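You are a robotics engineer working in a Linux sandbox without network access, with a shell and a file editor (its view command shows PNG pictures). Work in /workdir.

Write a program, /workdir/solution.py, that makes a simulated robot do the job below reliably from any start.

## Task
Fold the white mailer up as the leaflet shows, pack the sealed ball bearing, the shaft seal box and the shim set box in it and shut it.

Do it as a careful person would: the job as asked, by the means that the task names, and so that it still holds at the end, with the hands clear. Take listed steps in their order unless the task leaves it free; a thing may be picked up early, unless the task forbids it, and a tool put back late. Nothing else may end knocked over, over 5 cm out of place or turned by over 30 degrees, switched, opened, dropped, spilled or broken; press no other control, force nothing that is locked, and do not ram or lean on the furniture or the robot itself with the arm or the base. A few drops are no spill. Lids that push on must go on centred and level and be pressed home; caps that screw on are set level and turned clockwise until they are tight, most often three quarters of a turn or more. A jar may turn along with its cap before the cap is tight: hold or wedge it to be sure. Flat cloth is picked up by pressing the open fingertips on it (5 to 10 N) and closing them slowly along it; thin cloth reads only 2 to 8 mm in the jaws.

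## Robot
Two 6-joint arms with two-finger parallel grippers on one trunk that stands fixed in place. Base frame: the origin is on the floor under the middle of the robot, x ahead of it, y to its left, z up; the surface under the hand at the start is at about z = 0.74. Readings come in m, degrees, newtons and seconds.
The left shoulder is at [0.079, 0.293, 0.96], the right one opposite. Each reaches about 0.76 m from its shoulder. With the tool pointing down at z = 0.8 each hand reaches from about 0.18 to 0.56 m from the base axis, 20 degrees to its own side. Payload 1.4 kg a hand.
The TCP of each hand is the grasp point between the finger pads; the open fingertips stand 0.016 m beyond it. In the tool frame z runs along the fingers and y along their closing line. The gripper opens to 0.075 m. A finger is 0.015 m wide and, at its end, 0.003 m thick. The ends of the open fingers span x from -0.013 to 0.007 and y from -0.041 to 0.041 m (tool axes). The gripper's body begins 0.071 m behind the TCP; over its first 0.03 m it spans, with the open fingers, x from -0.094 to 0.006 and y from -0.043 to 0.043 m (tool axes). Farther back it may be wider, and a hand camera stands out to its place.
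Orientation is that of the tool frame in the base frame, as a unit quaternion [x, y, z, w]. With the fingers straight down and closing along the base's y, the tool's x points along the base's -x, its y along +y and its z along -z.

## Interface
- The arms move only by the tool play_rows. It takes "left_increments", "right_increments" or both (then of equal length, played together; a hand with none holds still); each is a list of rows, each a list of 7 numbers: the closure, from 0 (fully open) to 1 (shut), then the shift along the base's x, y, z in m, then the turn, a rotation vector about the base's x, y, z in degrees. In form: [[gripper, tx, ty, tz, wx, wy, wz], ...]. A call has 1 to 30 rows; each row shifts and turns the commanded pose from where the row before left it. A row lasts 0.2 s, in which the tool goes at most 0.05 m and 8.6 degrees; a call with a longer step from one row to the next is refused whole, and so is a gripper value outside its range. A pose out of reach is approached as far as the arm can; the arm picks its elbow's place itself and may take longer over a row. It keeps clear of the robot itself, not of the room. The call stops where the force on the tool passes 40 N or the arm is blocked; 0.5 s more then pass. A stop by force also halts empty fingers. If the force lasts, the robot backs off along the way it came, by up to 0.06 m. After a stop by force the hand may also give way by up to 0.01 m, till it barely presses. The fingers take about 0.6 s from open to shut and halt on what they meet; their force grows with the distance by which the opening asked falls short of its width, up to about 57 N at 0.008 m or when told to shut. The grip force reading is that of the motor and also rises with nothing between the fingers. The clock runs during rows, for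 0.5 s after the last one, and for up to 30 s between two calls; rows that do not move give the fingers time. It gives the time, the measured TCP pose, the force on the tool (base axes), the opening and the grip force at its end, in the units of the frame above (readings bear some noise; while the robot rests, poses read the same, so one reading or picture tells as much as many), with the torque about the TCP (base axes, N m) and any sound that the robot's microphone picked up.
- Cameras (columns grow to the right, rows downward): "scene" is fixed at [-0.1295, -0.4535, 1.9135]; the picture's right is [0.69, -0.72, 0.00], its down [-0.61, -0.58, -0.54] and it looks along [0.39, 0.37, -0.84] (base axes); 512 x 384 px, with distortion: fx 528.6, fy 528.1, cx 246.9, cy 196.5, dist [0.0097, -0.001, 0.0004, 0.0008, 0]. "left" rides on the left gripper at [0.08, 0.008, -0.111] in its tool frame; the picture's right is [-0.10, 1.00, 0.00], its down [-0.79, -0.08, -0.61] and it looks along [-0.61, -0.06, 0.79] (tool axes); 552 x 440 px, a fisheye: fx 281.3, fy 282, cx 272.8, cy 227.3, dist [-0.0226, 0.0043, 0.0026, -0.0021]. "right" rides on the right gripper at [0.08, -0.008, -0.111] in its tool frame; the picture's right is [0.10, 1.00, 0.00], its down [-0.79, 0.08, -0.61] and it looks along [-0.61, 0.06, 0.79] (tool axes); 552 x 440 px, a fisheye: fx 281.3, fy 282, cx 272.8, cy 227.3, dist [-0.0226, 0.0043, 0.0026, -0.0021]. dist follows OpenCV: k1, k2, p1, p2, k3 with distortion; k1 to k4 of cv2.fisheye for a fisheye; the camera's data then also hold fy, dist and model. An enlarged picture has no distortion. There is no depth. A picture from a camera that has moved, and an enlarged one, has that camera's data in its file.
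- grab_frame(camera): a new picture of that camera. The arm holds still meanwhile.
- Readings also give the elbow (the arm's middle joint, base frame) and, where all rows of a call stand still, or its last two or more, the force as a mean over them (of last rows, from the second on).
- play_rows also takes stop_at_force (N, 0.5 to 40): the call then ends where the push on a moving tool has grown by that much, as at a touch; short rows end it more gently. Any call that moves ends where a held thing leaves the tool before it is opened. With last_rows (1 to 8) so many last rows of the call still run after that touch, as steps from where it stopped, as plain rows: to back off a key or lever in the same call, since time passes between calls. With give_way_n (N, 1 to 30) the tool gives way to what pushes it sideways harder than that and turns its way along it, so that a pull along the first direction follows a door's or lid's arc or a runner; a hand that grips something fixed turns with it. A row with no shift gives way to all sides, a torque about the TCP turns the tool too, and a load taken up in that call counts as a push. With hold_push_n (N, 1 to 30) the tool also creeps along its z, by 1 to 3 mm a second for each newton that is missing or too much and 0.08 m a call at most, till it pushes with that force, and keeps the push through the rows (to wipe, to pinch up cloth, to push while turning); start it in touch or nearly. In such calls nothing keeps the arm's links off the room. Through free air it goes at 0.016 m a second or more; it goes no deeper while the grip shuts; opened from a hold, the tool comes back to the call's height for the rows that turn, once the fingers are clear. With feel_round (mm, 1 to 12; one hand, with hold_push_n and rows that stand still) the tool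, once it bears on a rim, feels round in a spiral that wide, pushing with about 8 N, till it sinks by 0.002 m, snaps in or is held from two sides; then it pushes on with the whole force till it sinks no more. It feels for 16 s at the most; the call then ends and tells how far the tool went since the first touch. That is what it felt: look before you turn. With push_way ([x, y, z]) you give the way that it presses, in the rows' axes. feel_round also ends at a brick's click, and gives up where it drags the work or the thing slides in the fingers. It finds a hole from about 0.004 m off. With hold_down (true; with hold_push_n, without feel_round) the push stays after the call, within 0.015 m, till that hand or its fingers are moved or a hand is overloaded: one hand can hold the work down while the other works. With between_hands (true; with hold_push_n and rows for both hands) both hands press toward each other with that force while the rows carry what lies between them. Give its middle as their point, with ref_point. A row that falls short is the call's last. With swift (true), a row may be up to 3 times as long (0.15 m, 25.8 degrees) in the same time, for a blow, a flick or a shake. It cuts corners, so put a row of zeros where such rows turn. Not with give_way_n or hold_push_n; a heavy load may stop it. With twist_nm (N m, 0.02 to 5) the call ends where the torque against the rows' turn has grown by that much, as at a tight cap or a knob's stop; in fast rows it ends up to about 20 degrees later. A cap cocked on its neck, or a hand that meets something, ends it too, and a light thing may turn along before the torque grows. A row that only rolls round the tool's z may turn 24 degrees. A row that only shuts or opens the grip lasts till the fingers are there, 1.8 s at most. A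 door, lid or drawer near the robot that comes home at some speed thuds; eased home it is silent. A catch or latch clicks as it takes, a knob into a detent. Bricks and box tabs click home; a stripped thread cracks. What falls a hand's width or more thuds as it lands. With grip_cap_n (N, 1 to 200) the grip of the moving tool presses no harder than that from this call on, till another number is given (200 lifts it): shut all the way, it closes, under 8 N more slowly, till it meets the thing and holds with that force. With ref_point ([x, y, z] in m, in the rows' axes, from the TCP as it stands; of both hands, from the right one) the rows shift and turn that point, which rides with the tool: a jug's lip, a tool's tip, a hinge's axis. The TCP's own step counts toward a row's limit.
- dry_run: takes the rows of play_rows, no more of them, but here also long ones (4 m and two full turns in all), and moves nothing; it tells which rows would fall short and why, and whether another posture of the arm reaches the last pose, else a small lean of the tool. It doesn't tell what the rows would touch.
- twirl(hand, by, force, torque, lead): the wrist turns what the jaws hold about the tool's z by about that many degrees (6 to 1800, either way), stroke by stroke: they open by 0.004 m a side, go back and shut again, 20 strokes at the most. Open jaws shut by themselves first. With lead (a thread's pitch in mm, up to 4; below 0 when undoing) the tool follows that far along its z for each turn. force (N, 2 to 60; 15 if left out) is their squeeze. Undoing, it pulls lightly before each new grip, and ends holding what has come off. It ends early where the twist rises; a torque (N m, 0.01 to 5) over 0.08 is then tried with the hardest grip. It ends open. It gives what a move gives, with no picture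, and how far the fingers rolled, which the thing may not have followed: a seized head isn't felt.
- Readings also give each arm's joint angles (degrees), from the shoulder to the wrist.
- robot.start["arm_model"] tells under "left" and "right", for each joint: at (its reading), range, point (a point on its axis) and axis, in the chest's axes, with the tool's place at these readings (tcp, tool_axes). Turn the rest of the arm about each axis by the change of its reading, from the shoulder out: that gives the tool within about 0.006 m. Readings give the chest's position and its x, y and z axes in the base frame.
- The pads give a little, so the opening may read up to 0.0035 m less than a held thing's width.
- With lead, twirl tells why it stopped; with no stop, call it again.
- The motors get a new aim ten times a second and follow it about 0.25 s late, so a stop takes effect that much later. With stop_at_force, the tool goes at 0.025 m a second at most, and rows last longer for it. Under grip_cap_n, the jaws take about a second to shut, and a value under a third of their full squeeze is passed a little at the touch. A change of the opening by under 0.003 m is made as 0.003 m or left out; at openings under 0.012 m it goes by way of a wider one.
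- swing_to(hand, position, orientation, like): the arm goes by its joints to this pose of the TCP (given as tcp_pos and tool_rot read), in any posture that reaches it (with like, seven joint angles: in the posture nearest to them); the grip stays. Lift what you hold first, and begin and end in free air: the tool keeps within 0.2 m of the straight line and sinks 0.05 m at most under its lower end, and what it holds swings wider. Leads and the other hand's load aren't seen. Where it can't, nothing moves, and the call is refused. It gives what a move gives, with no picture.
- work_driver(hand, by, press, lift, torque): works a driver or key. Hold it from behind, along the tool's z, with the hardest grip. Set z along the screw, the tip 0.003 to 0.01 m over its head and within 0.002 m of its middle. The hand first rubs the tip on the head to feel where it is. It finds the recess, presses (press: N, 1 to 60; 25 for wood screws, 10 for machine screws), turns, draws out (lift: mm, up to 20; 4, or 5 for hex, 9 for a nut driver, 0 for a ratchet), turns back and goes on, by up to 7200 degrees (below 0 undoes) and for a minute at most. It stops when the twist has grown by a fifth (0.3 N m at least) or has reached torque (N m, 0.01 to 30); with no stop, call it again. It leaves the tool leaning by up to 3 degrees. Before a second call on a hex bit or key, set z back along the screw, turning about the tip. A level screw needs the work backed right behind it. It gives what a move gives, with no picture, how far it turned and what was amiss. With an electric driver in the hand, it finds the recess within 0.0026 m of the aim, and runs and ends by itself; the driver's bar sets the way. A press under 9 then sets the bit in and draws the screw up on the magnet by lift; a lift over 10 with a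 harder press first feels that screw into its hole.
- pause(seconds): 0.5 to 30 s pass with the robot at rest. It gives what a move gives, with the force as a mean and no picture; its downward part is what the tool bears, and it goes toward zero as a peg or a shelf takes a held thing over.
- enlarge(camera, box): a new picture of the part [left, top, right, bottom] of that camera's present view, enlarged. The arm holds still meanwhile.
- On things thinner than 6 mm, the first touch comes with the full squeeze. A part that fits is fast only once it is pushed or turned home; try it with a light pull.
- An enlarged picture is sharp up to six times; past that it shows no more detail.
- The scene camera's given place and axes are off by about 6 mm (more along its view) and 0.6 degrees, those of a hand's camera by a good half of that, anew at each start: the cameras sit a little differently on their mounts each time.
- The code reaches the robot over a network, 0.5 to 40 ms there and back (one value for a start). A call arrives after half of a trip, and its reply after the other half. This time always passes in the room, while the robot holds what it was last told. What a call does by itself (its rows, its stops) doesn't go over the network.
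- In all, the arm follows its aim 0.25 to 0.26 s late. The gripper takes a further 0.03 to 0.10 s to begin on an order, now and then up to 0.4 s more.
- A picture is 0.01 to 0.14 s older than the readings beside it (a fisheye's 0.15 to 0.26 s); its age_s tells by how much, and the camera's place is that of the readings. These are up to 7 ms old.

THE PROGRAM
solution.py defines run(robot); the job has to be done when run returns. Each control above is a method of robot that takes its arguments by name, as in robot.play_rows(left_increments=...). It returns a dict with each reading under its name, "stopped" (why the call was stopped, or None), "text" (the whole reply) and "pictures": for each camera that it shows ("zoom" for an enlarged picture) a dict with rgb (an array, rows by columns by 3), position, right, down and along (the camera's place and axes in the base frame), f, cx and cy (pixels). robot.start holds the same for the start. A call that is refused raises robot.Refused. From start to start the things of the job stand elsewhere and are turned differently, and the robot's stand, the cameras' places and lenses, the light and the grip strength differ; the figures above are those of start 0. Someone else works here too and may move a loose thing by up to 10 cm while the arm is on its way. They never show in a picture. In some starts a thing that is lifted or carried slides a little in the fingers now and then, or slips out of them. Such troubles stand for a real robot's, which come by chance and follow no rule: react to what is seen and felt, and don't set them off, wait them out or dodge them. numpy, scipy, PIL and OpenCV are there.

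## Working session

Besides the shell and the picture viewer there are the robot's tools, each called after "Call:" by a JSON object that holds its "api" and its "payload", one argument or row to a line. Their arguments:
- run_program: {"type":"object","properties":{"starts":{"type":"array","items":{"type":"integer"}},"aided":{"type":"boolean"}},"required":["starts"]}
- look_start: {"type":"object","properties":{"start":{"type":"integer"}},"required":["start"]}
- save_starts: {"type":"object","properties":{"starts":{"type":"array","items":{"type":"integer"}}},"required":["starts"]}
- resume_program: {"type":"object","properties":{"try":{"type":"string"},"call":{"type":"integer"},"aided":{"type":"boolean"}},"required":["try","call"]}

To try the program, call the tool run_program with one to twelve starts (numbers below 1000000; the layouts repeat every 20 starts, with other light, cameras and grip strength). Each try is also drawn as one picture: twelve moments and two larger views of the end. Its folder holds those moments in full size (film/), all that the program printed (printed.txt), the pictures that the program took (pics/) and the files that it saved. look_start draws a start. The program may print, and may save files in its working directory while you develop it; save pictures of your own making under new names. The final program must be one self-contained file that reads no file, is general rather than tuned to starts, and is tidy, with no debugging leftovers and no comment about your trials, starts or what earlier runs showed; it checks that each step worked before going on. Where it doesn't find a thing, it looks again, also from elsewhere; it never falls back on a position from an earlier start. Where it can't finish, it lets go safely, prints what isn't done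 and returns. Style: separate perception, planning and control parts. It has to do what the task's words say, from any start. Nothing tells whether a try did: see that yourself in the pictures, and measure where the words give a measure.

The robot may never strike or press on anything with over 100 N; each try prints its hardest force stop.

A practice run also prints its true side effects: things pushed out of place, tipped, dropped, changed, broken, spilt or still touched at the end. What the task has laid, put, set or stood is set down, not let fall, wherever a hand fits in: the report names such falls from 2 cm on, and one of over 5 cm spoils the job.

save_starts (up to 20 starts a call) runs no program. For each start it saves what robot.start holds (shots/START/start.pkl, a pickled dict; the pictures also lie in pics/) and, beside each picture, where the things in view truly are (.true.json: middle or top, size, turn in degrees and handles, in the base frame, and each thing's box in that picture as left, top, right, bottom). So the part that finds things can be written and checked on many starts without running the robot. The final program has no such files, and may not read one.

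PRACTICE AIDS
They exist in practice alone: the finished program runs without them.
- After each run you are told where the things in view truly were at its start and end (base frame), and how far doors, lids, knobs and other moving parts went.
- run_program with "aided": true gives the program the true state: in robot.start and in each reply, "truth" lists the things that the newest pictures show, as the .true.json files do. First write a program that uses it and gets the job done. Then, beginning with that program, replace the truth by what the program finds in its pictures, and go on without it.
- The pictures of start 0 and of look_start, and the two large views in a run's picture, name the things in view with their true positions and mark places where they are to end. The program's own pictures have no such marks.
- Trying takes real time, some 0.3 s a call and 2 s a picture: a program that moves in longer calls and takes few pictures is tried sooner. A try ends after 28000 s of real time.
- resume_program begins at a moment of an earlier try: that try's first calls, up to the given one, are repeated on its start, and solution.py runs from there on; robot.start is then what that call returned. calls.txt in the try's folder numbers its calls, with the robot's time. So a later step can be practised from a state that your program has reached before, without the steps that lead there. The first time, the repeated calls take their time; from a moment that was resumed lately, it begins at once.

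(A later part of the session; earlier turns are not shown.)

Call:
{"api": "run_program", "payload": {
  "starts": [24,29,34,37,41,42,43,45,47,53,56,58],
  "aided": true
}}

```text
start 24: the program ran to its end; ended at 995 s after 502 calls; force stops 1, the hardest at 58 N; side effects: none; picture: runs/060_start24/film.png
truly, at the start (base frame, m): white mailer middle [0.335, 0.08, 0.741], turned -113.0 degrees; sealed ball bearing middle [0.525, 0.217, 0.75], turned 180.0 degrees; white mailer inside top [0.339, 0.078, 0.743], turned -113.0 degrees; shaft seal box middle [0.533, -0.231, 0.749], turned 131.0 degrees; shim set box middle [0.387, -0.243, 0.748], turned 66.0 degrees; white mailer left outer wall middle [0.386, 0.199, 0.741], turned to 0.0 degrees (shut 90.0, open 0.0); white mailer left wall top middle [0.399, 0.231, 0.741], turned to 0.0 degrees (shut 90.0, open 0.0); white mailer left front ear middle [0.298, 0.228, 0.741], turned to -0.0 degrees (shut 90.0, open 0.0); white mailer left back ear middle [0.467, 0.157, 0.741], turned to 0.0 degrees (shut 90.0, open 0.0); white mailer left inner wall middle [0.413, 0.263, 0.741], turned to 0.0 degrees (shut 90.0, open 0.0); white mailer front wall middle [0.25, 0.116, 0.741], turned to 0.0 degrees (shut 90.0, open 0.0); white mailer back wall middle [0.421, 0.043, 0.741], turned to -0.0 degrees (shut 90.0, open 0.0); white mailer left lid wing middle [0.549, 0.109, 0.741], turned to 0.0 degrees (shut 90.0, open 0.0); white mailer lid middle [0.505, 0.008, 0.741], turned to -0.0 degrees (shut 90.0, open 0.0); white mailer right outer wall middle [0.284, -0.04, 0.741], turned to 0.0 degrees (shut 90.0, open 0.0); white mailer right front ear middle [0.203, 0.003, 0.741], turned to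 -0.0 degrees (shut 90.0, open 0.0)
truly, at the end (base frame, m): white mailer middle [0.435, 0.027, 0.741], turned -88.0 degrees; sealed ball bearing middle [0.525, 0.217, 0.75], turned 180.0 degrees; white mailer inside top [0.439, 0.028, 0.743], turned -88.0 degrees; shaft seal box middle [0.504, -0.249, 0.749], turned 90.0 degrees; shim set box middle [0.386, -0.303, 0.748], turned 0.0 degrees; white mailer left inner wall middle [0.431, 0.139, 0.813], turned to 71.9 degrees (shut 90.0, open 0.0); white mailer left wall top middle [0.431, 0.165, 0.795], turned to 27.6 degrees (shut 90.0, open 0.0); white mailer left front ear middle [0.395, 0.124, 0.774], turned to 84.0 degrees (shut 90.0, open 0.0); white mailer right front ear middle [0.401, -0.072, 0.774], turned to 82.8 degrees (shut 90.0, open 0.0); white mailer left outer wall middle [0.431, 0.145, 0.766], turned to 51.8 degrees (shut 90.0, open 0.0); white mailer left back ear middle [0.475, 0.127, 0.778], turned to 82.5 degrees (shut 90.0, open 0.0); white mailer right back ear middle [0.483, -0.077, 0.777], turned to 66.2 degrees (shut 90.0, open 0.0); white mailer right outer wall middle [0.438, -0.103, 0.742], turned to 0.1 degrees (shut 90.0, open 0.0); white mailer right wall top middle [0.439, -0.137, 0.742], turned to 0.2 degrees (shut 90.0, open 0.0); white mailer right lid wing middle [0.57, -0.073, 0.835], turned to 44.4 degrees (shut 90.0, open 0.0); white mailer right inner wall middle [0.44, -0.172, 0.742], turned to 0.2 degrees (shut 90.0, open 0.0)
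truly, parts that move: white mailer left outer wall turns from 90 (shut) to 0 (open) degrees: 0 at the start, -4.3 to 90.5 on the way, 51.8 at the end; white mailer left wall top turns from 90 (shut) to 0 (open) degrees: 0 at the start, -0.2 to 77.8 on the way, 27.6 at the end; white mailer left front ear turns from 90 (shut) to 0 (open) degrees: -0 at the start, -27.9 to 152.3 on the way, 84 at the end; white mailer left back ear turns from 90 (shut) to 0 (open) degrees: 0 at the start, -24 to 150.2 on the way, 82.5 at the end; white mailer left inner wall turns from 90 (shut) to 0 (open) degrees: 0 at the start, 0 to 122.3 on the way, 71.9 at the end; white mailer front wall turns from 90 (shut) to 0 (open) degrees: 0 at the start, 0 to 147 on the way, 85.4 at the end; white mailer back wall turns from 90 (shut) to 0 (open) degrees: -0 at the start, -0 to 145 on the way, 73.2 at the end; white mailer left lid wing turns from 90 (shut) to 0 (open) degrees: 0 at the start, 0 to 0.1 on the way, 0.1 at the end
TROUBLE the left wall would not lock

start 29: the program ran to its end; ended at 358 s after 212 calls; force stops 0; side effects: none; picture: runs/060_start29/film.png
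truly, at the start (base frame, m): white mailer middle [0.321, 0.035, 0.741], turned -93.0 degrees; sealed ball bearing middle [0.525, 0.222, 0.75], turned -56.0 degrees; white mailer inside top [0.325, 0.035, 0.743], turned -93.0 degrees; shaft seal box middle [0.441, -0.243, 0.749], turned -121.0 degrees; shim set box middle [0.575, -0.214, 0.748], turned -51.0 degrees; white mailer left outer wall middle [0.328, 0.165, 0.741], turned to 0.0 degrees (shut 90.0, open 0.0); white mailer right inner wall middle [0.31, -0.163, 0.741], turned to 0.0 degrees (shut 90.0, open 0.0); white mailer left wall top middle [0.33, 0.2, 0.741], turned to 0.0 degrees (shut 90.0, open 0.0); white mailer left front ear middle [0.236, 0.163, 0.741], turned to -0.0 degrees (shut 90.0, open 0.0); white mailer right wall top middle [0.312, -0.129, 0.741], turned to 0.0 degrees (shut 90.0, open 0.0); white mailer front wall middle [0.228, 0.04, 0.741], turned to 0.0 degrees (shut 90.0, open 0.0); white mailer left back ear middle [0.419, 0.153, 0.741], turned to 0.0 degrees (shut 90.0, open 0.0); white mailer right back ear middle [0.406, -0.092, 0.741], turned to 0.0 degrees (shut 90.0, open 0.0); white mailer back wall middle [0.414, 0.03, 0.741], turned to -0.0 degrees (shut 90.0, open 0.0); white mailer left inner wall middle [0.332, 0.234, 0.741], turned to 0.0 degrees (shut 90.0, open 0.0); white mailer right outer wall middle [0.314, -0.094, 0.741], turned to 0.0 degrees (shut 90.0, open 0.0)
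truly, at the end (base frame, m): white mailer middle [0.33, 0.001, 0.742], turned -90.0 degrees; sealed ball bearing middle [0.525, 0.222, 0.75], turned -56.0 degrees; white mailer inside top [0.334, 0.001, 0.743], turned -90.0 degrees; shaft seal box middle [0.301, -0.266, 0.749], turned -88.0 degrees; shim set box middle [0.53, -0.244, 0.748], turned 2.0 degrees; white mailer left outer wall middle [0.33, 0.131, 0.742], turned to 0.0 degrees (shut 90.0, open 0.0); white mailer left wall top middle [0.33, 0.166, 0.742], turned to -0.0 degrees (shut 90.0, open 0.0); white mailer left front ear middle [0.239, 0.124, 0.742], turned to 0.0 degrees (shut 90.0, open 0.0); white mailer right outer wall middle [0.33, -0.129, 0.742], turned to -0.0 degrees (shut 90.0, open 0.0); white mailer left inner wall middle [0.33, 0.2, 0.742], turned to -0.0 degrees (shut 90.0, open 0.0); white mailer right wall top middle [0.33, -0.164, 0.742], turned to 0.1 degrees (shut 90.0, open 0.0); white mailer right front ear middle [0.238, -0.121, 0.742], turned to 0.0 degrees (shut 90.0, open 0.0); white mailer right inner wall middle [0.329, -0.198, 0.742], turned to -0.0 degrees (shut 90.0, open 0.0); white mailer left back ear middle [0.422, 0.123, 0.742], turned to 0.1 degrees (shut 90.0, open 0.0); white mailer right back ear middle [0.421, -0.122, 0.742], turned to 0.0 degrees (shut 90.0, open 0.0); white mailer front wall middle [0.237, 0.001, 0.742], turned to 0.0 degrees (shut 90.0, open 0.0)
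truly, parts that move: white mailer left outer wall turns from 90 (shut) to 0 (open) degrees: 0 at the start, 0 to 0 on the way, 0 at the end; white mailer right inner wall turns from 90 (shut) to 0 (open) degrees: 0 at the start, 0 to 0 on the way, -0 at the end; white mailer left wall top turns from 90 (shut) to 0 (open) degrees: 0 at the start, 0 to 0 on the way, -0 at the end; white mailer left front ear turns from 90 (shut) to 0 (open) degrees: -0 at the start, -0 to -0 on the way, 0 at the end; white mailer right wall top turns from 90 (shut) to 0 (open) degrees: 0 at the start, 0 to 0.1 on the way, 0.1 at the end; white mailer front wall turns from 90 (shut) to 0 (open) degrees: 0 at the start, 0 to 0 on the way, 0 at the end; white mailer left back ear turns from 90 (shut) to 0 (open) degrees: 0 at the start, 0 to 0.1 on the way, 0.1 at the end; white mailer right back ear turns from 90 (shut) to 0 (open) degrees: 0 at the start, 0 to 0 on the way, 0 at the end
TROUBLE the right lid wing would not stay folded

start 34: the program ran to its end; ended at 996 s after 488 calls; force stops 0; side effects: none; picture: runs/060_start34/film.png
truly, at the start (base frame, m): white mailer middle [0.28, -0.091, 0.741], turned -120.0 degrees; sealed ball bearing middle [0.501, 0.244, 0.75], turned -80.0 degrees; white mailer inside top [0.283, -0.093, 0.743], turned -120.0 degrees; shaft seal box middle [0.474, -0.355, 0.749], turned 36.0 degrees; shim set box middle [0.283, -0.357, 0.748], turned -31.0 degrees; white mailer left front ear middle [0.261, 0.061, 0.741], turned to -0.0 degrees (shut 90.0, open 0.0); white mailer left outer wall middle [0.345, 0.022, 0.741], turned to 0.0 degrees (shut 90.0, open 0.0); white mailer left wall top middle [0.362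, 0.052, 0.741], turned to 0.0 degrees (shut 90.0, open 0.0); white mailer front wall middle [0.2, -0.045, 0.741], turned to 0.0 degrees (shut 90.0, open 0.0); white mailer left inner wall middle [0.379, 0.082, 0.741], turned to 0.0 degrees (shut 90.0, open 0.0); white mailer left back ear middle [0.42, -0.03, 0.741], turned to 0.0 degrees (shut 90.0, open 0.0); white mailer right back ear middle [0.299, -0.243, 0.741], turned to 0.0 degrees (shut 90.0, open 0.0); white mailer back wall middle [0.361, -0.137, 0.741], turned to -0.0 degrees (shut 90.0, open 0.0); white mailer right lid wing middle [0.386, -0.279, 0.741], turned to 0.0 degrees (shut 90.0, open 0.0); white mailer right wall top middle [0.198, -0.234, 0.741], turned to 0.0 degrees (shut 90.0, open 0.0); white mailer right outer wall middle [0.215, -0.204, 0.741], turned to 0.0 degrees (shut 90.0, open 0.0)
truly, at the end (base frame, m): white mailer middle [0.459, 0.008, 0.741], turned -100.0 degrees; sealed ball bearing middle [0.501, 0.244, 0.75], turned -80.0 degrees; white mailer inside top [0.463, 0.007, 0.743], turned -100.0 degrees; shaft seal box middle [0.474, -0.355, 0.749], turned 36.0 degrees; shim set box middle [0.283, -0.357, 0.748], turned -31.0 degrees; white mailer left inner wall middle [0.478, 0.116, 0.812], turned to 69.5 degrees (shut 90.0, open 0.0); white mailer left wall top middle [0.483, 0.143, 0.795], turned to 32.0 degrees (shut 90.0, open 0.0); white mailer right front ear middle [0.405, -0.083, 0.774], turned to 82.4 degrees (shut 90.0, open 0.0); white mailer left front ear middle [0.439, 0.111, 0.774], turned to 83.7 degrees (shut 90.0, open 0.0); white mailer left outer wall middle [0.48, 0.124, 0.766], turned to 51.8 degrees (shut 90.0, open 0.0); white mailer left back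 ear middle [0.516, 0.097, 0.777], turned to 83.5 degrees (shut 90.0, open 0.0); white mailer right back ear middle [0.483, -0.104, 0.776], turned to 66.0 degrees (shut 90.0, open 0.0); white mailer right outer wall middle [0.436, -0.12, 0.742], turned to 0.0 degrees (shut 90.0, open 0.0); white mailer right wall top middle [0.43, -0.155, 0.742], turned to -0.1 degrees (shut 90.0, open 0.0); white mailer right lid wing middle [0.564, -0.117, 0.84], turned to 42.6 degrees (shut 90.0, open 0.0); white mailer right inner wall middle [0.424, -0.188, 0.742], turned to 0.1 degrees (shut 90.0, open 0.0)
truly, parts that move: white mailer left front ear turns from 90 (shut) to 0 (open) degrees: -0 at the start, -30.5 to 151.9 on the way, 83.7 at the end; white mailer left outer wall turns from 90 (shut) to 0 (open) degrees: 0 at the start, -4.6 to 90.4 on the way, 51.8 at the end; white mailer left wall top turns from 90 (shut) to 0 (open) degrees: 0 at the start, -0.1 to 95.5 on the way, 32 at the end; white mailer front wall turns from 90 (shut) to 0 (open) degrees: 0 at the start, 0 to 147.8 on the way, 84.3 at the end; white mailer left inner wall turns from 90 (shut) to 0 (open) degrees: 0 at the start, 0 to 120.5 on the way, 69.5 at the end; white mailer left back ear turns from 90 (shut) to 0 (open) degrees: 0 at the start, -18.7 to 150.7 on the way, 83.5 at the end; white mailer right back ear turns from 90 (shut) to 0 (open) degrees: 0 at the start, -18.7 to 150.2 on the way, 66 at the end; white mailer back wall turns from 90 (shut) to 0 (open) degrees: -0 at the start, -0 to 143.2 on the way, 74.1 at the end
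TROUBLE the left wall would not lock

start 37: the program ran to its end; ended at 1033 s after 529 calls; force stops 0; side effects: none; picture: runs/060_start37/film.png
truly, at the start (base frame, m): white mailer middle [0.304, 0.096, 0.741], turned -89.0 degrees; sealed ball bearing middle [0.619, 0.347, 0.75], turned -119.0 degrees; white mailer inside top [0.308, 0.096, 0.743], turned -89.0 degrees; shaft seal box middle [0.558, -0.166, 0.749], turned 44.0 degrees; shim set box middle [0.392, -0.217, 0.748], turned 107.0 degrees; white mailer left back ear middle [0.393, 0.22, 0.741], turned to 0.0 degrees (shut 90.0, open 0.0); white mailer back wall middle [0.397, 0.098, 0.741], turned to -0.0 degrees (shut 90.0, open 0.0); white mailer left outer wall middle [0.302, 0.226, 0.741], turned to 0.0 degrees (shut 90.0, open 0.0); white mailer left wall top middle [0.301, 0.261, 0.741], turned to 0.0 degrees (shut 90.0, open 0.0); white mailer left lid wing middle [0.487, 0.21, 0.741], turned to 0.0 degrees (shut 90.0, open 0.0); white mailer lid middle [0.488, 0.099, 0.741], turned to -0.0 degrees (shut 90.0, open 0.0); white mailer left inner wall middle [0.3, 0.295, 0.741], turned to 0.0 degrees (shut 90.0, open 0.0); white mailer left front ear middle [0.21, 0.217, 0.741], turned to -0.0 degrees (shut 90.0, open 0.0); white mailer front wall middle [0.211, 0.095, 0.741], turned to 0.0 degrees (shut 90.0, open 0.0); white mailer right back ear middle [0.397, -0.025, 0.741], turned to 0.0 degrees (shut 90.0, open 0.0); white mailer right outer wall middle [0.306, -0.034, 0.741], turned to 0.0 degrees (shut 90.0, open 0.0)
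truly, at the end (base frame, m): head bolt middle [0.345, 0.52, 0.769], turned 90.0 degrees; head bolt middle [0.295, 0.52, 0.769], turned 90.0 degrees; head bolt middle [0.395, 0.52, 0.769], turned 90.0 degrees; head bolt middle [0.445, 0.52, 0.769], turned 90.0 degrees; white mailer right wall top middle [0.356, -0.101, 0.805], turned to 89.1 degrees (shut 90.0, open 0.0); white mailer left wall top middle [0.372, 0.089, 0.804], turned to 90.5 degrees (shut 90.0, open 0.0); head bolt middle [0.495, 0.52, 0.769], turned 90.0 degrees; white mailer right outer wall middle [0.355, -0.104, 0.773], turned to 89.6 degrees (shut 90.0, open 0.0); white mailer right inner wall middle [0.356, -0.097, 0.774], turned to 90.3 degrees (shut 90.0, open 0.0); white mailer left outer wall middle [0.372, 0.092, 0.773], turned to 89.6 degrees (shut 90.0, open 0.0); white mailer left lid wing middle [0.372, 0.081, 0.779], turned to 89.1 degrees (shut 90.0, open 0.0); white mailer left inner wall middle [0.372, 0.085, 0.773], turned to 88.9 degrees (shut 90.0, open 0.0); twin-port head middle [0.32, 0.65, 0.762], turned -90.0 degrees; white mailer lid middle [0.364, -0.006, 0.802], turned to 91.0 degrees (shut 90.0, open 0.0); white mailer front wall middle [0.302, -0.001, 0.773], turned to 89.2 degrees (shut 90.0, open 0.0); white mailer back wall middle [0.424, -0.012, 0.773], turned to 91.2 degrees (shut 90.0, open 0.0)
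truly, parts that move: white mailer left back ear turns from 90 (shut) to 0 (open) degrees: 0 at the start, -32 to 151 on the way, 89.6 at the end; white mailer back wall turns from 90 (shut) to 0 (open) degrees: -0 at the start, -0 to 148.4 on the way, 91.2 at the end; white mailer left outer wall turns from 90 (shut) to 0 (open) degrees: 0 at the start, -9.9 to 90.4 on the way, 89.6 at the end; white mailer left wall top turns from 90 (shut) to 0 (open) degrees: 0 at the start, -0.2 to 95.2 on the way, 90.5 at the end; white mailer left lid wing turns from 90 (shut) to 0 (open) degrees: 0 at the start, 0 to 146.2 on the way, 89.1 at the end; white mailer lid turns from 90 (shut) to 0 (open) degrees: -0 at the start, -105.4 to 91 on the way, 91 at the end; white mailer left inner wall turns from 90 (shut) to 0 (open) degrees: 0 at the start, 0 to 109.6 on the way, 88.9 at the end; white mailer left front ear turns from 90 (shut) to 0 (open) degrees: -0 at the start, -27.9 to 152.3 on the way, 89.5 at the end

start 41: the program ran to its end; ended at 1044 s after 531 calls; force stops 0; side effects: none; picture: runs/060_start41/film.png
truly, at the start (base frame, m): white mailer middle [0.341, 0.045, 0.741], turned -57.0 degrees; sealed ball bearing middle [0.456, 0.328, 0.75], turned -172.0 degrees; white mailer inside top [0.345, 0.047, 0.743], turned -57.0 degrees; shaft seal box middle [0.394, -0.22, 0.749], turned -129.0 degrees; shim set box middle [0.561, -0.183, 0.748], turned 88.0 degrees; white mailer left outer wall middle [0.271, 0.154, 0.741], turned to 0.0 degrees (shut 90.0, open 0.0); white mailer left wall top middle [0.252, 0.184, 0.741], turned to 0.0 degrees (shut 90.0, open 0.0); white mailer left back ear middle [0.352, 0.198, 0.741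], turned to 0.0 degrees (shut 90.0, open 0.0); white mailer back wall middle [0.419, 0.096, 0.741], turned to -0.0 degrees (shut 90.0, open 0.0); white mailer left front ear middle [0.198, 0.098, 0.741], turned to -0.0 degrees (shut 90.0, open 0.0); white mailer left inner wall middle [0.233, 0.212, 0.741], turned to 0.0 degrees (shut 90.0, open 0.0); white mailer front wall middle [0.263, -0.005, 0.741], turned to 0.0 degrees (shut 90.0, open 0.0); white mailer left lid wing middle [0.437, 0.239, 0.741], turned to 0.0 degrees (shut 90.0, open 0.0); white mailer lid middle [0.496, 0.146, 0.741], turned to -0.0 degrees (shut 90.0, open 0.0); white mailer right outer wall middle [0.412, -0.064, 0.741], turned to 0.0 degrees (shut 90.0, open 0.0); white mailer right back ear middle [0.485, -0.008, 0.741], turned to 0.0 degrees (shut 90.0, open 0.0)
truly, at the end (base frame, m): white mailer middle [0.359, -0.007, 0.741], turned -94.0 degrees; sealed ball bearing middle [0.361, 0.043, 0.753], turned 76.0 degrees; white mailer inside top [0.363, -0.008, 0.743], turned -94.0 degrees; shaft seal box middle [0.355, -0.018, 0.752], turned -96.0 degrees; shim set box middle [0.351, -0.064, 0.751], turned -6.0 degrees; head bolt middle [0.345, 0.52, 0.769], turned 90.0 degrees; head bolt middle [0.295, 0.52, 0.769], turned 90.0 degrees; head bolt middle [0.395, 0.52, 0.769], turned 90.0 degrees; white mailer right lid wing middle [0.4, -0.104, 0.868], turned to 73.5 degrees (shut 90.0, open 0.0); head bolt middle [0.445, 0.52, 0.769], turned 90.0 degrees; white mailer left lid wing middle [0.411, 0.078, 0.868], turned to 86.2 degrees (shut 90.0, open 0.0); white mailer right wall top middle [0.353, -0.102, 0.804], turned to 93.7 degrees (shut 90.0, open 0.0); white mailer left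 wall top middle [0.365, 0.088, 0.804], turned to 94.6 degrees (shut 90.0, open 0.0); white mailer right outer wall middle [0.353, -0.106, 0.773], turned to 89.6 degrees (shut 90.0, open 0.0); white mailer right front ear middle [0.319, -0.1, 0.772], turned to 89.5 degrees (shut 90.0, open 0.0); white mailer right inner wall middle [0.353, -0.099, 0.773], turned to 85.7 degrees (shut 90.0, open 0.0)
truly, parts that move: white mailer left outer wall turns from 90 (shut) to 0 (open) degrees: 0 at the start, -5.2 to 90.3 on the way, 89.6 at the end; white mailer left wall top turns from 90 (shut) to 0 (open) degrees: 0 at the start, -0.2 to 97.8 on the way, 94.6 at the end; white mailer left back ear turns from 90 (shut) to 0 (open) degrees: 0 at the start, -32 to 151.6 on the way, 89.5 at the end; white mailer back wall turns from 90 (shut) to 0 (open) degrees: -0 at the start, -0 to 148.4 on the way, 89.3 at the end; white mailer left front ear turns from 90 (shut) to 0 (open) degrees: -0 at the start, -28.8 to 152.2 on the way, 89.5 at the end; white mailer left inner wall turns from 90 (shut) to 0 (open) degrees: 0 at the start, 0 to 100 on the way, 84.7 at the end; white mailer front wall turns from 90 (shut) to 0 (open) degrees: 0 at the start, 0 to 147.3 on the way, 89.7 at the end; white mailer left lid wing turns from 90 (shut) to 0 (open) degrees: 0 at the start, 0 to 146.2 on the way, 86.2 at the end

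start 42: the program ran to its end; ended at 1010 s after 486 calls; force stops 1, the hardest at 40 N; side effects: none; picture: runs/060_start42/film.png
truly, at the start (base frame, m): white mailer middle [0.293, 0.004, 0.741], turned -80.0 degrees; sealed ball bearing middle [0.493, 0.26, 0.75], turned 142.0 degrees; white mailer inside top [0.297, 0.005, 0.743], turned -80.0 degrees; shaft seal box middle [0.572, -0.191, 0.749], turned -109.0 degrees; shim set box middle [0.426, -0.263, 0.748], turned -108.0 degrees; white mailer right inner wall middle [0.329, -0.192, 0.741], turned to 0.0 degrees (shut 90.0, open 0.0); white mailer left outer wall middle [0.269, 0.132, 0.741], turned to 0.0 degrees (shut 90.0, open 0.0); white mailer right wall top middle [0.323, -0.158, 0.741], turned to 0.0 degrees (shut 90.0, open 0.0); white mailer left back ear middle [0.361, 0.141, 0.741], turned to 0.0 degrees (shut 90.0, open 0.0); white mailer left wall top middle [0.263, 0.166, 0.741], turned to 0.0 degrees (shut 90.0, open 0.0); white mailer right outer wall middle [0.316, -0.124, 0.741], turned to 0.0 degrees (shut 90.0, open 0.0); white mailer left inner wall middle [0.257, 0.2, 0.741], turned to 0.0 degrees (shut 90.0, open 0.0); white mailer right back ear middle [0.405, -0.1, 0.741], turned to 0.0 degrees (shut 90.0, open 0.0); white mailer left front ear middle [0.181, 0.108, 0.741], turned to -0.0 degrees (shut 90.0, open 0.0); white mailer back wall middle [0.384, 0.021, 0.741], turned to -0.0 degrees (shut 90.0, open 0.0); white mailer right front ear middle [0.225, -0.133, 0.741], turned to -0.0 degrees (shut 90.0, open 0.0)
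truly, at the end (base frame, m): white mailer middle [0.439, 0.009, 0.741], turned -102.0 degrees; sealed ball bearing middle [0.493, 0.26, 0.75], turned 142.0 degrees; white mailer inside top [0.443, 0.008, 0.743], turned -102.0 degrees; shaft seal box middle [0.565, -0.25, 0.749], turned -89.0 degrees; shim set box middle [0.481, -0.264, 0.748], turned -179.0 degrees; white mailer left inner wall middle [0.462, 0.115, 0.809], turned to 67.8 degrees (shut 90.0, open 0.0); white mailer left wall top middle [0.468, 0.143, 0.795], turned to 39.0 degrees (shut 90.0, open 0.0); white mailer right front ear middle [0.382, -0.079, 0.774], turned to 83.1 degrees (shut 90.0, open 0.0); white mailer left front ear middle [0.424, 0.112, 0.774], turned to 84.0 degrees (shut 90.0, open 0.0); white mailer left outer wall middle [0.464, 0.124, 0.766], turned to 51.8 degrees (shut 90.0, open 0.0); white mailer right back ear middle [0.461, -0.103, 0.778], turned to 69.5 degrees (shut 90.0, open 0.0); white mailer left back ear middle [0.502, 0.095, 0.778], turned to 84.0 degrees (shut 90.0, open 0.0); white mailer right outer wall middle [0.412, -0.118, 0.742], turned to 0.1 degrees (shut 90.0, open 0.0); white mailer right lid wing middle [0.547, -0.12, 0.835], turned to 44.6 degrees (shut 90.0, open 0.0); white mailer right wall top middle [0.405, -0.152, 0.742], turned to 0.1 degrees (shut 90.0, open 0.0); white mailer right inner wall middle [0.397, -0.186, 0.742], turned to 0.1 degrees (shut 90.0, open 0.0)
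truly, parts that move: white mailer right inner wall turns from 90 (shut) to 0 (open) degrees: 0 at the start, 0 to 0.3 on the way, 0.1 at the end; white mailer left outer wall turns from 90 (shut) to 0 (open) degrees: 0 at the start, -4.7 to 90.3 on the way, 51.8 at the end; white mailer right wall top turns from 90 (shut) to 0 (open) degrees: 0 at the start, -0.2 to 0.2 on the way, 0.1 at the end; white mailer left back ear turns from 90 (shut) to 0 (open) degrees: 0 at the start, -16 to 150.9 on the way, 84 at the end; white mailer left wall top turns from 90 (shut) to 0 (open) degrees: 0 at the start, -0.1 to 89.1 on the way, 39 at the end; white mailer right outer wall turns from 90 (shut) to 0 (open) degrees: 0 at the start, -0.6 to 1.2 on the way, 0.1 at the end; white mailer left inner wall turns from 90 (shut) to 0 (open) degrees: 0 at the start, 0 to 116.7 on the way, 67.8 at the end; white mailer right back ear turns from 90 (shut) to 0 (open) degrees: 0 at the start, -16 to 151 on the way, 69.5 at the end
TROUBLE the left wall would not lock

start 43: the program ran to its end; ended at 1024 s after 517 calls; force stops 0; side effects: none; picture: runs/060_start43/film.png
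truly, at the start (base frame, m): white mailer middle [0.293, 0.03, 0.741], turned -105.0 degrees; sealed ball bearing middle [0.558, 0.316, 0.75], turned 120.0 degrees; white mailer inside top [0.297, 0.029, 0.743], turned -105.0 degrees; shaft seal box middle [0.56, -0.239, 0.749], turned 138.0 degrees; shim set box middle [0.406, -0.27, 0.748], turned 31.0 degrees; white mailer left outer wall middle [0.326, 0.156, 0.741], turned to 0.0 degrees (shut 90.0, open 0.0); white mailer left wall top middle [0.335, 0.189, 0.741], turned to 0.0 degrees (shut 90.0, open 0.0); white mailer left front ear middle [0.236, 0.172, 0.741], turned to -0.0 degrees (shut 90.0, open 0.0); white mailer right back ear middle [0.351, -0.112, 0.741], turned to 0.0 degrees (shut 90.0, open 0.0); white mailer left back ear middle [0.413, 0.125, 0.741], turned to 0.0 degrees (shut 90.0, open 0.0); white mailer right inner wall middle [0.242, -0.163, 0.741], turned to 0.0 degrees (shut 90.0, open 0.0); white mailer left inner wall middle [0.344, 0.222, 0.741], turned to 0.0 degrees (shut 90.0, open 0.0); white mailer right wall top middle [0.251, -0.129, 0.741], turned to 0.0 degrees (shut 90.0, open 0.0); white mailer front wall middle [0.204, 0.054, 0.741], turned to 0.0 degrees (shut 90.0, open 0.0); white mailer back wall middle [0.383, 0.006, 0.741], turned to -0.0 degrees (shut 90.0, open 0.0); white mailer right lid wing middle [0.444, -0.124, 0.741], turned to 0.0 degrees (shut 90.0, open 0.0)
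truly, at the end (base frame, m): head bolt middle [0.345, 0.47, 0.769], turned 90.0 degrees; head bolt middle [0.295, 0.47, 0.769], turned 90.0 degrees; head bolt middle [0.395, 0.47, 0.769], turned 90.0 degrees; head bolt middle [0.445, 0.47, 0.769], turned 90.0 degrees; white mailer right wall top middle [0.361, -0.093, 0.805], turned to 88.9 degrees (shut 90.0, open 0.0); white mailer left wall top middle [0.378, 0.096, 0.804], turned to 91.4 degrees (shut 90.0, open 0.0); white mailer right outer wall middle [0.361, -0.097, 0.773], turned to 89.6 degrees (shut 90.0, open 0.0); white mailer right inner wall middle [0.361, -0.089, 0.774], turned to 90.4 degrees (shut 90.0, open 0.0); white mailer left outer wall middle [0.378, 0.1, 0.773], turned to 89.6 degrees (shut 90.0, open 0.0); twin-port head middle [0.32, 0.6, 0.762], turned -90.0 degrees; white mailer left lid wing middle [0.377, 0.089, 0.779], turned to 89.0 degrees (shut 90.0, open 0.0); white mailer left inner wall middle [0.378, 0.093, 0.773], turned to 87.9 degrees (shut 90.0, open 0.0); valve plate middle [0.475, 0.6, 0.749], turned -90.0 degrees; white mailer lid middle [0.37, 0.002, 0.802], turned to 91.0 degrees (shut 90.0, open 0.0); white mailer front wall middle [0.308, 0.007, 0.773], turned to 89.2 degrees (shut 90.0, open 0.0); white mailer back wall middle [0.43, -0.004, 0.773], turned to 91.2 degrees (shut 90.0, open 0.0)
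truly, parts that move: white mailer left outer wall turns from 90 (shut) to 0 (open) degrees: 0 at the start, -5.7 to 90.4 on the way, 89.6 at the end; white mailer left wall top turns from 90 (shut) to 0 (open) degrees: 0 at the start, -0.2 to 97.8 on the way, 91.4 at the end; white mailer left front ear turns from 90 (shut) to 0 (open) degrees: -0 at the start, -27.9 to 152.2 on the way, 89.5 at the end; white mailer right back ear turns from 90 (shut) to 0 (open) degrees: 0 at the start, -27.1 to 151.1 on the way, 89.6 at the end; white mailer left back ear turns from 90 (shut) to 0 (open) degrees: 0 at the start, -27.1 to 150.8 on the way, 89.6 at the end; white mailer right inner wall turns from 90 (shut) to 0 (open) degrees: 0 at the start, 0 to 109.5 on the way, 90.4 at the end; white mailer left inner wall turns from 90 (shut) to 0 (open) degrees: 0 at the start, 0 to 110.6 on the way, 87.9 at the end; white mailer right wall top turns from 90 (shut) to 0 (open) degrees: 0 at the start, -0.1 to 98.6 on the way, 88.9 at the end

start 45: the program ran to its end; ended at 963 s after 484 calls; force stops 0; side effects: none; picture: runs/060_start45/film.png
truly, at the start (base frame, m): white mailer middle [0.351, -0.009, 0.741], turned -100.0 degrees; sealed ball bearing middle [0.501, 0.242, 0.75], turned 137.0 degrees; white mailer inside top [0.355, -0.01, 0.743], turned -100.0 degrees; shaft seal box middle [0.364, -0.31, 0.749], turned -55.0 degrees; shim set box middle [0.567, -0.254, 0.748], turned -25.0 degrees; white mailer right inner wall middle [0.315, -0.205, 0.741], turned to 0.0 degrees (shut 90.0, open 0.0); white mailer right wall top middle [0.322, -0.171, 0.741], turned to 0.0 degrees (shut 90.0, open 0.0); white mailer left outer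 wall middle [0.375, 0.119, 0.741], turned to 0.0 degrees (shut 90.0, open 0.0); white mailer left front ear middle [0.283, 0.128, 0.741], turned to -0.0 degrees (shut 90.0, open 0.0); white mailer right outer wall middle [0.328, -0.137, 0.741], turned to 0.0 degrees (shut 90.0, open 0.0); white mailer left wall top middle [0.381, 0.153, 0.741], turned to 0.0 degrees (shut 90.0, open 0.0); white mailer front wall middle [0.26, 0.008, 0.741], turned to 0.0 degrees (shut 90.0, open 0.0); white mailer right back ear middle [0.419, -0.146, 0.741], turned to 0.0 degrees (shut 90.0, open 0.0); white mailer left inner wall middle [0.387, 0.187, 0.741], turned to 0.0 degrees (shut 90.0, open 0.0); white mailer left back ear middle [0.464, 0.095, 0.741], turned to 0.0 degrees (shut 90.0, open 0.0); white mailer right front ear middle [0.239, -0.113, 0.741], turned to -0.0 degrees (shut 90.0, open 0.0)
truly, at the end (base frame, m): white mailer middle [0.364, -0.009, 0.742], turned -94.0 degrees; sealed ball bearing middle [0.366, 0.04, 0.753], turned 43.0 degrees; white mailer inside top [0.368, -0.009, 0.743], turned -94.0 degrees; shaft seal box middle [0.362, -0.012, 0.752], turned -6.0 degrees; shim set box middle [0.357, -0.058, 0.751], turned -8.0 degrees; head bolt middle [0.345, 0.42, 0.769], turned 90.0 degrees; head bolt middle [0.395, 0.42, 0.769], turned 90.0 degrees; head bolt middle [0.445, 0.42, 0.769], turned 90.0 degrees; head bolt middle [0.495, 0.42, 0.769], turned 90.0 degrees; white mailer right lid wing middle [0.405, -0.106, 0.868], turned to 71.9 degrees (shut 90.0, open 0.0); white mailer left lid wing middle [0.416, 0.076, 0.868], turned to 86.2 degrees (shut 90.0, open 0.0); white mailer right wall top middle [0.358, -0.104, 0.804], turned to 94.8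 degrees (shut 90.0, open 0.0); head bolt middle [0.545, 0.42, 0.769], turned 90.0 degrees; twin-port head middle [0.37, 0.55, 0.762], turned -90.0 degrees; white mailer left wall top middle [0.37, 0.086, 0.804], turned to 93.9 degrees (shut 90.0, open 0.0); white mailer right outer wall middle [0.358, -0.107, 0.773], turned to 89.6 degrees (shut 90.0, open 0.0)
truly, parts that move: white mailer right inner wall turns from 90 (shut) to 0 (open) degrees: 0 at the start, -1.6 to 102.1 on the way, 84.5 at the end; white mailer right wall top turns from 90 (shut) to 0 (open) degrees: 0 at the start, -0.2 to 98.6 on the way, 94.8 at the end; white mailer left outer wall turns from 90 (shut) to 0 (open) degrees: 0 at the start, -6.8 to 90.4 on the way, 89.6 at the end; white mailer left front ear turns from 90 (shut) to 0 (open) degrees: -0 at the start, -35.7 to 152.3 on the way, 89.5 at the end; white mailer right outer wall turns from 90 (shut) to 0 (open) degrees: 0 at the start, -9.8 to 90.4 on the way, 89.6 at the end; white mailer left wall top turns from 90 (shut) to 0 (open) degrees: 0 at the start, -0.2 to 98.8 on the way, 93.9 at the end; white mailer front wall turns from 90 (shut) to 0 (open) degrees: 0 at the start, 0 to 149.1 on the way, 89.7 at the end; white mailer right back ear turns from 90 (shut) to 0 (open) degrees: 0 at the start, -28.5 to 151.1 on the way, 89.5 at the end

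start 47: the program ran to its end; ended at 1144 s after 567 calls; force stops 1, the hardest at 40 N; side effects: none; picture: runs/060_start47/film.png
truly, at the start (base frame, m): white mailer middle [0.388, -0.117, 0.741], turned -69.0 degrees; sealed ball bearing middle [0.595, 0.195, 0.75], turned -72.0 degrees; white mailer inside top [0.391, -0.115, 0.743], turned -69.0 degrees; shaft seal box middle [0.611, -0.249, 0.749], turned -142.0 degrees; shim set box middle [0.545, -0.355, 0.748], turned 13.0 degrees; white mailer left inner wall middle [0.315, 0.068, 0.741], turned to 0.0 degrees (shut 90.0, open 0.0); white mailer left wall top middle [0.327, 0.036, 0.741], turned to 0.0 degrees (shut 90.0, open 0.0); white mailer left outer wall middle [0.34, 0.004, 0.741], turned to 0.0 degrees (shut 90.0, open 0.0); white mailer left front ear middle [0.258, -0.037, 0.741], turned to -0.0 degrees (shut 90.0, open 0.0); white mailer left back ear middle [0.428, 0.031, 0.741], turned to 0.0 degrees (shut 90.0, open 0.0); white mailer right front ear middle [0.347, -0.264, 0.741], turned to -0.0 degrees (shut 90.0, open 0.0); white mailer front wall middle [0.301, -0.151, 0.741], turned to 0.0 degrees (shut 90.0, open 0.0); white mailer right outer wall middle [0.435, -0.238, 0.741], turned to 0.0 degrees (shut 90.0, open 0.0); white mailer right wall top middle [0.448, -0.27, 0.741], turned to 0.0 degrees (shut 90.0, open 0.0); white mailer right inner wall middle [0.461, -0.302, 0.741], turned to 0.0 degrees (shut 90.0, open 0.0); white mailer back wall middle [0.474, -0.083, 0.741], turned to -0.0 degrees (shut 90.0, open 0.0)
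truly, at the end (base frame, m): head bolt middle [0.395, 0.42, 0.769], turned 90.0 degrees; head bolt middle [0.445, 0.42, 0.769], turned 90.0 degrees; white mailer right wall top middle [0.365, -0.096, 0.805], turned to 89.8 degrees (shut 90.0, open 0.0); white mailer left wall top middle [0.38, 0.094, 0.804], turned to 92.4 degrees (shut 90.0, open 0.0); twin-port head middle [0.42, 0.55, 0.762], turned -90.0 degrees; white mailer right outer wall middle [0.365, -0.099, 0.773], turned to 89.6 degrees (shut 90.0, open 0.0); white mailer right lid wing middle [0.366, -0.088, 0.779], turned to 89.1 degrees (shut 90.0, open 0.0); white mailer left outer wall middle [0.381, 0.097, 0.773], turned to 89.6 degrees (shut 90.0, open 0.0); white mailer right inner wall middle [0.365, -0.092, 0.774], turned to 89.5 degrees (shut 90.0, open 0.0); white mailer left lid wing middle [0.38, 0.086, 0.779], turned to 89.0 degrees (shut 90.0, open 0.0); white mailer left inner wall middle [0.38, 0.09, 0.773], turned to 87.0 degrees (shut 90.0, open 0.0); white mailer lid middle [0.373, -0.001, 0.802], turned to 91.0 degrees (shut 90.0, open 0.0); white mailer front wall middle [0.311, 0.004, 0.773], turned to 89.2 degrees (shut 90.0, open 0.0); white mailer back wall middle [0.433, -0.006, 0.773], turned to 91.2 degrees (shut 90.0, open 0.0)
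truly, parts that move: white mailer left inner wall turns from 90 (shut) to 0 (open) degrees: 0 at the start, 0 to 101.5 on the way, 87 at the end; white mailer left wall top turns from 90 (shut) to 0 (open) degrees: 0 at the start, -0.2 to 96.8 on the way, 92.4 at the end; white mailer left outer wall turns from 90 (shut) to 0 (open) degrees: 0 at the start, -5.4 to 90.4 on the way, 89.6 at the end; white mailer left front ear turns from 90 (shut) to 0 (open) degrees: -0 at the start, -26.5 to 152.7 on the way, 89.5 at the end; white mailer left back ear turns from 90 (shut) to 0 (open) degrees: 0 at the start, -29.1 to 150.8 on the way, 89.6 at the end; white mailer right front ear turns from 90 (shut) to 0 (open) degrees: -0 at the start, -26.5 to 152.1 on the way, 89.5 at the end; white mailer front wall turns from 90 (shut) to 0 (open) degrees: 0 at the start, 0 to 146.1 on the way, 89.2 at the end; white mailer right outer wall turns from 90 (shut) to 0 (open) degrees: 0 at the start, -5.3 to 90 on the way, 89.6 at the end

start 53: the program ran to its end; ended at 1062 s after 536 calls; force stops 1, the hardest at 40 N; side effects: none; picture: runs/060_start53/film.png
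truly, at the start (base frame, m): white mailer middle [0.401, 0.063, 0.741], turned -73.0 degrees; sealed ball bearing middle [0.425, 0.316, 0.75], turned -162.0 degrees; white mailer inside top [0.405, 0.064, 0.743], turned -73.0 degrees; shaft seal box middle [0.578, -0.134, 0.749], turned -63.0 degrees; shim set box middle [0.527, -0.282, 0.748], turned -116.0 degrees; white mailer right front ear middle [0.349, -0.081, 0.741], turned to -0.0 degrees (shut 90.0, open 0.0); white mailer right wall top middle [0.449, -0.095, 0.741], turned to 0.0 degrees (shut 90.0, open 0.0); white mailer right outer wall middle [0.439, -0.061, 0.741], turned to 0.0 degrees (shut 90.0, open 0.0); white mailer right inner wall middle [0.459, -0.127, 0.741], turned to 0.0 degrees (shut 90.0, open 0.0); white mailer front wall middle [0.313, 0.036, 0.741], turned to 0.0 degrees (shut 90.0, open 0.0); white mailer left front ear middle [0.278, 0.154, 0.741], turned to -0.0 degrees (shut 90.0, open 0.0); white mailer left outer wall middle [0.364, 0.188, 0.741], turned to 0.0 degrees (shut 90.0, open 0.0); white mailer left wall top middle [0.354, 0.221, 0.741], turned to 0.0 degrees (shut 90.0, open 0.0); white mailer left inner wall middle [0.344, 0.254, 0.741], turned to 0.0 degrees (shut 90.0, open 0.0); white mailer left back ear middle [0.454, 0.207, 0.741], turned to 0.0 degrees (shut 90.0, open 0.0); white mailer right back ear middle [0.524, -0.027, 0.741], turned to 0.0 degrees (shut 90.0, open 0.0)
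truly, at the end (base frame, m): head bolt middle [0.395, 0.47, 0.769], turned 90.0 degrees; head bolt middle [0.445, 0.47, 0.769], turned 90.0 degrees; head bolt middle [0.495, 0.47, 0.769], turned 90.0 degrees; white mailer right wall top middle [0.362, -0.095, 0.805], turned to 89.0 degrees (shut 90.0, open 0.0); white mailer left wall top middle [0.381, 0.095, 0.804], turned to 90.7 degrees (shut 90.0, open 0.0); head bolt middle [0.545, 0.47, 0.769], turned 90.0 degrees; white mailer right outer wall middle [0.362, -0.098, 0.773], turned to 89.6 degrees (shut 90.0, open 0.0); white mailer left outer wall middle [0.381, 0.098, 0.773], turned to 89.6 degrees (shut 90.0, open 0.0); white mailer right inner wall middle [0.363, -0.091, 0.774], turned to 90.4 degrees (shut 90.0, open 0.0); white mailer left lid wing middle [0.38, 0.087, 0.779], turned to 89.1 degrees (shut 90.0, open 0.0); white mailer left inner wall middle [0.381, 0.091, 0.773], turned to 88.7 degrees (shut 90.0, open 0.0); twin-port head middle [0.42, 0.6, 0.762], turned -90.0 degrees; head bolt middle [0.595, 0.47, 0.769], turned 90.0 degrees; white mailer lid middle [0.372, 0.0, 0.802], turned to 91.0 degrees (shut 90.0, open 0.0); white mailer front wall middle [0.31, 0.006, 0.773], turned to 89.2 degrees (shut 90.0, open 0.0); white mailer back wall middle [0.432, -0.006, 0.773], turned to 91.2 degrees (shut 90.0, open 0.0)
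truly, parts that move: white mailer right front ear turns from 90 (shut) to 0 (open) degrees: -0 at the start, -41.8 to 151.7 on the way, 89.5 at the end; white mailer right wall top turns from 90 (shut) to 0 (open) degrees: 0 at the start, -0.2 to 99.6 on the way, 89 at the end; white mailer right outer wall turns from 90 (shut) to 0 (open) degrees: 0 at the start, -5.4 to 90.4 on the way, 89.6 at the end; white mailer right inner wall turns from 90 (shut) to 0 (open) degrees: 0 at the start, -0.5 to 106.9 on the way, 90.4 at the end; white mailer front wall turns from 90 (shut) to 0 (open) degrees: 0 at the start, 0 to 150.6 on the way, 89.2 at the end; white mailer left front ear turns from 90 (shut) to 0 (open) degrees: -0 at the start, -41.8 to 152.1 on the way, 89.5 at the end; white mailer left outer wall turns from 90 (shut) to 0 (open) degrees: 0 at the start, -4.6 to 90.4 on the way, 89.6 at the end; white mailer left wall top turns from 90 (shut) to 0 (open) degrees: 0 at the start, -0.1 to 98.1 on the way, 90.7 at the end

start 56: the program ran to its end; ended at 1021 s after 501 calls; force stops 1, the hardest at 40 N; side effects: none; picture: runs/060_start56/film.png
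truly, at the start (base frame, m): white mailer middle [0.253, -0.181, 0.741], turned -74.0 degrees; sealed ball bearing middle [0.459, 0.16, 0.75], turned -1.0 degrees; white mailer inside top [0.257, -0.18, 0.743], turned -74.0 degrees; shaft seal box middle [0.543, -0.379, 0.749], turned -149.0 degrees; shim set box middle [0.453, -0.371, 0.748], turned -111.0 degrees; white mailer left back ear middle [0.307, -0.038, 0.741], turned to 0.0 degrees (shut 90.0, open 0.0); white mailer left outer wall middle [0.217, -0.056, 0.741], turned to 0.0 degrees (shut 90.0, open 0.0); white mailer left wall top middle [0.208, -0.023, 0.741], turned to 0.0 degrees (shut 90.0, open 0.0); white mailer left inner wall middle [0.198, 0.01, 0.741], turned to 0.0 degrees (shut 90.0, open 0.0); white mailer back wall middle [0.343, -0.155, 0.741], turned to -0.0 degrees (shut 90.0, open 0.0); white mailer left lid wing middle [0.401, -0.024, 0.741], turned to 0.0 degrees (shut 90.0, open 0.0); white mailer left front ear middle [0.131, -0.089, 0.741], turned to -0.0 degrees (shut 90.0, open 0.0); white mailer lid middle [0.43, -0.13, 0.741], turned to -0.0 degrees (shut 90.0, open 0.0); white mailer front wall middle [0.164, -0.207, 0.741], turned to 0.0 degrees (shut 90.0, open 0.0); white mailer right front ear middle [0.199, -0.324, 0.741], turned to -0.0 degrees (shut 90.0, open 0.0); white mailer right back ear middle [0.375, -0.273, 0.741], turned to 0.0 degrees (shut 90.0, open 0.0)
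truly, at the end (base frame, m): white mailer middle [0.433, 0.011, 0.742], turned -87.0 degrees; sealed ball bearing middle [0.464, 0.223, 0.75], turned 14.0 degrees; white mailer inside top [0.437, 0.012, 0.743], turned -87.0 degrees; shaft seal box middle [0.543, -0.379, 0.749], turned -149.0 degrees; shim set box middle [0.453, -0.371, 0.748], turned -111.0 degrees; white mailer left inner wall middle [0.428, 0.119, 0.808], turned to 70.9 degrees (shut 90.0, open 0.0); white mailer left wall top middle [0.426, 0.148, 0.795], turned to 38.2 degrees (shut 90.0, open 0.0); white mailer left front ear middle [0.391, 0.107, 0.774], turned to 83.9 degrees (shut 90.0, open 0.0); white mailer right front ear middle [0.401, -0.089, 0.774], turned to 83.1 degrees (shut 90.0, open 0.0); white mailer left outer wall middle [0.427, 0.129, 0.766], turned to 51.9 degrees (shut 90.0, open 0.0); white mailer left back ear middle [0.471, 0.111, 0.777], turned to 83.4 degrees (shut 90.0, open 0.0); white mailer right back ear middle [0.483, -0.092, 0.777], turned to 66.4 degrees (shut 90.0, open 0.0); white mailer right outer wall middle [0.44, -0.118, 0.742], turned to 0.0 degrees (shut 90.0, open 0.0); white mailer right wall top middle [0.442, -0.153, 0.741], turned to -0.0 degrees (shut 90.0, open 0.0); white mailer right lid wing middle [0.57, -0.086, 0.834], turned to 43.6 degrees (shut 90.0, open 0.0); white mailer left lid wing middle [0.563, 0.129, 0.819], turned to 0.1 degrees (shut 90.0, open 0.0)
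truly, parts that move: white mailer left back ear turns from 90 (shut) to 0 (open) degrees: 0 at the start, -32 to 151.9 on the way, 83.4 at the end; white mailer left outer wall turns from 90 (shut) to 0 (open) degrees: 0 at the start, -0.4 to 90.4 on the way, 51.9 at the end; white mailer left wall top turns from 90 (shut) to 0 (open) degrees: 0 at the start, -0.2 to 72.8 on the way, 38.2 at the end; white mailer left inner wall turns from 90 (shut) to 0 (open) degrees: 0 at the start, 0 to 119.9 on the way, 70.9 at the end; white mailer back wall turns from 90 (shut) to 0 (open) degrees: -0 at the start, -0 to 148.4 on the way, 75.4 at the end; white mailer left lid wing turns from 90 (shut) to 0 (open) degrees: 0 at the start, 0 to 0.1 on the way, 0.1 at the end; white mailer left front ear turns from 90 (shut) to 0 (open) degrees: -0 at the start, -28.2 to 152.1 on the way, 83.9 at the end; white mailer lid turns from 90 (shut) to 0 (open) degrees: -0 at the start, -105.7 to -0 on the way, -64.2 at the end
TROUBLE the left wall would not lock

start 58: the program ran to its end; ended at 1043 s after 523 calls; force stops 0; side effects: none; picture: runs/060_start58/film.png
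truly, at the start (base frame, m): white mailer middle [0.358, 0.106, 0.741], turned -55.0 degrees; sealed ball bearing middle [0.603, 0.408, 0.75], turned 69.0 degrees; white mailer inside top [0.361, 0.108, 0.743], turned -55.0 degrees; shaft seal box middle [0.471, -0.261, 0.749], turned -110.0 degrees; shim set box middle [0.331, -0.146, 0.748], turned -174.0 degrees; white mailer right front ear middle [0.352, -0.047, 0.741], turned to -0.0 degrees (shut 90.0, open 0.0); white mailer left back ear middle [0.363, 0.259, 0.741], turned to 0.0 degrees (shut 90.0, open 0.0); white mailer left outer wall middle [0.284, 0.213, 0.741], turned to 0.0 degrees (shut 90.0, open 0.0); white mailer left wall top middle [0.264, 0.242, 0.741], turned to 0.0 degrees (shut 90.0, open 0.0); white mailer back wall middle [0.434, 0.159, 0.741], turned to -0.0 degrees (shut 90.0, open 0.0); white mailer left inner wall middle [0.244, 0.27, 0.741], turned to 0.0 degrees (shut 90.0, open 0.0); white mailer left front ear middle [0.213, 0.154, 0.741], turned to -0.0 degrees (shut 90.0, open 0.0); white mailer left lid wing middle [0.447, 0.303, 0.741], turned to 0.0 degrees (shut 90.0, open 0.0); white mailer right outer wall middle [0.432, -0.001, 0.741], turned to 0.0 degrees (shut 90.0, open 0.0); white mailer right wall top middle [0.452, -0.029, 0.741], turned to 0.0 degrees (shut 90.0, open 0.0); white mailer front wall middle [0.282, 0.053, 0.741], turned to 0.0 degrees (shut 90.0, open 0.0)
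truly, at the end (base frame, m): head bolt middle [0.345, 0.52, 0.769], turned 90.0 degrees; head bolt middle [0.395, 0.52, 0.769], turned 90.0 degrees; head bolt middle [0.445, 0.52, 0.769], turned 90.0 degrees; white mailer right wall top middle [0.36, -0.101, 0.805], turned to 88.4 degrees (shut 90.0, open 0.0); white mailer left wall top middle [0.378, 0.088, 0.804], turned to 92.6 degrees (shut 90.0, open 0.0); head bolt middle [0.495, 0.52, 0.769], turned 90.0 degrees; white mailer right outer wall middle [0.36, -0.105, 0.773], turned to 89.6 degrees (shut 90.0, open 0.0); white mailer right inner wall middle [0.36, -0.098, 0.774], turned to 90.9 degrees (shut 90.0, open 0.0); white mailer left outer wall middle [0.378, 0.092, 0.773], turned to 89.6 degrees (shut 90.0, open 0.0); white mailer left lid wing middle [0.378, 0.08, 0.779], turned to 89.0 degrees (shut 90.0, open 0.0); white mailer left inner wall middle [0.378, 0.084, 0.773], turned to 86.7 degrees (shut 90.0, open 0.0); head bolt middle [0.545, 0.52, 0.769], turned 90.0 degrees; twin-port head middle [0.37, 0.65, 0.762], turned -90.0 degrees; white mailer lid middle [0.369, -0.007, 0.802], turned to 91.0 degrees (shut 90.0, open 0.0); white mailer front wall middle [0.307, -0.001, 0.773], turned to 89.2 degrees (shut 90.0, open 0.0); white mailer back wall middle [0.43, -0.012, 0.773], turned to 91.2 degrees (shut 90.0, open 0.0)
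truly, parts that move: white mailer right front ear turns from 90 (shut) to 0 (open) degrees: -0 at the start, -24.1 to 151.6 on the way, 89.5 at the end; white mailer left back ear turns from 90 (shut) to 0 (open) degrees: 0 at the start, -32.1 to 151.3 on the way, 89.6 at the end; white mailer left outer wall turns from 90 (shut) to 0 (open) degrees: 0 at the start, -3.6 to 89.8 on the way, 89.6 at the end; white mailer left wall top turns from 90 (shut) to 0 (open) degrees: 0 at the start, -0.2 to 96.6 on the way, 92.6 at the end; white mailer back wall turns from 90 (shut) to 0 (open) degrees: -0 at the start, -0 to 148.8 on the way, 91.2 at the end; white mailer left inner wall turns from 90 (shut) to 0 (open) degrees: 0 at the start, 0 to 99.8 on the way, 86.7 at the end; white mailer left front ear turns from 90 (shut) to 0 (open) degrees: -0 at the start, -24.1 to 152.1 on the way, 89.5 at the end; white mailer left lid wing turns from 90 (shut) to 0 (open) degrees: 0 at the start, 0 to 145.7 on the way, 89 at the end
```

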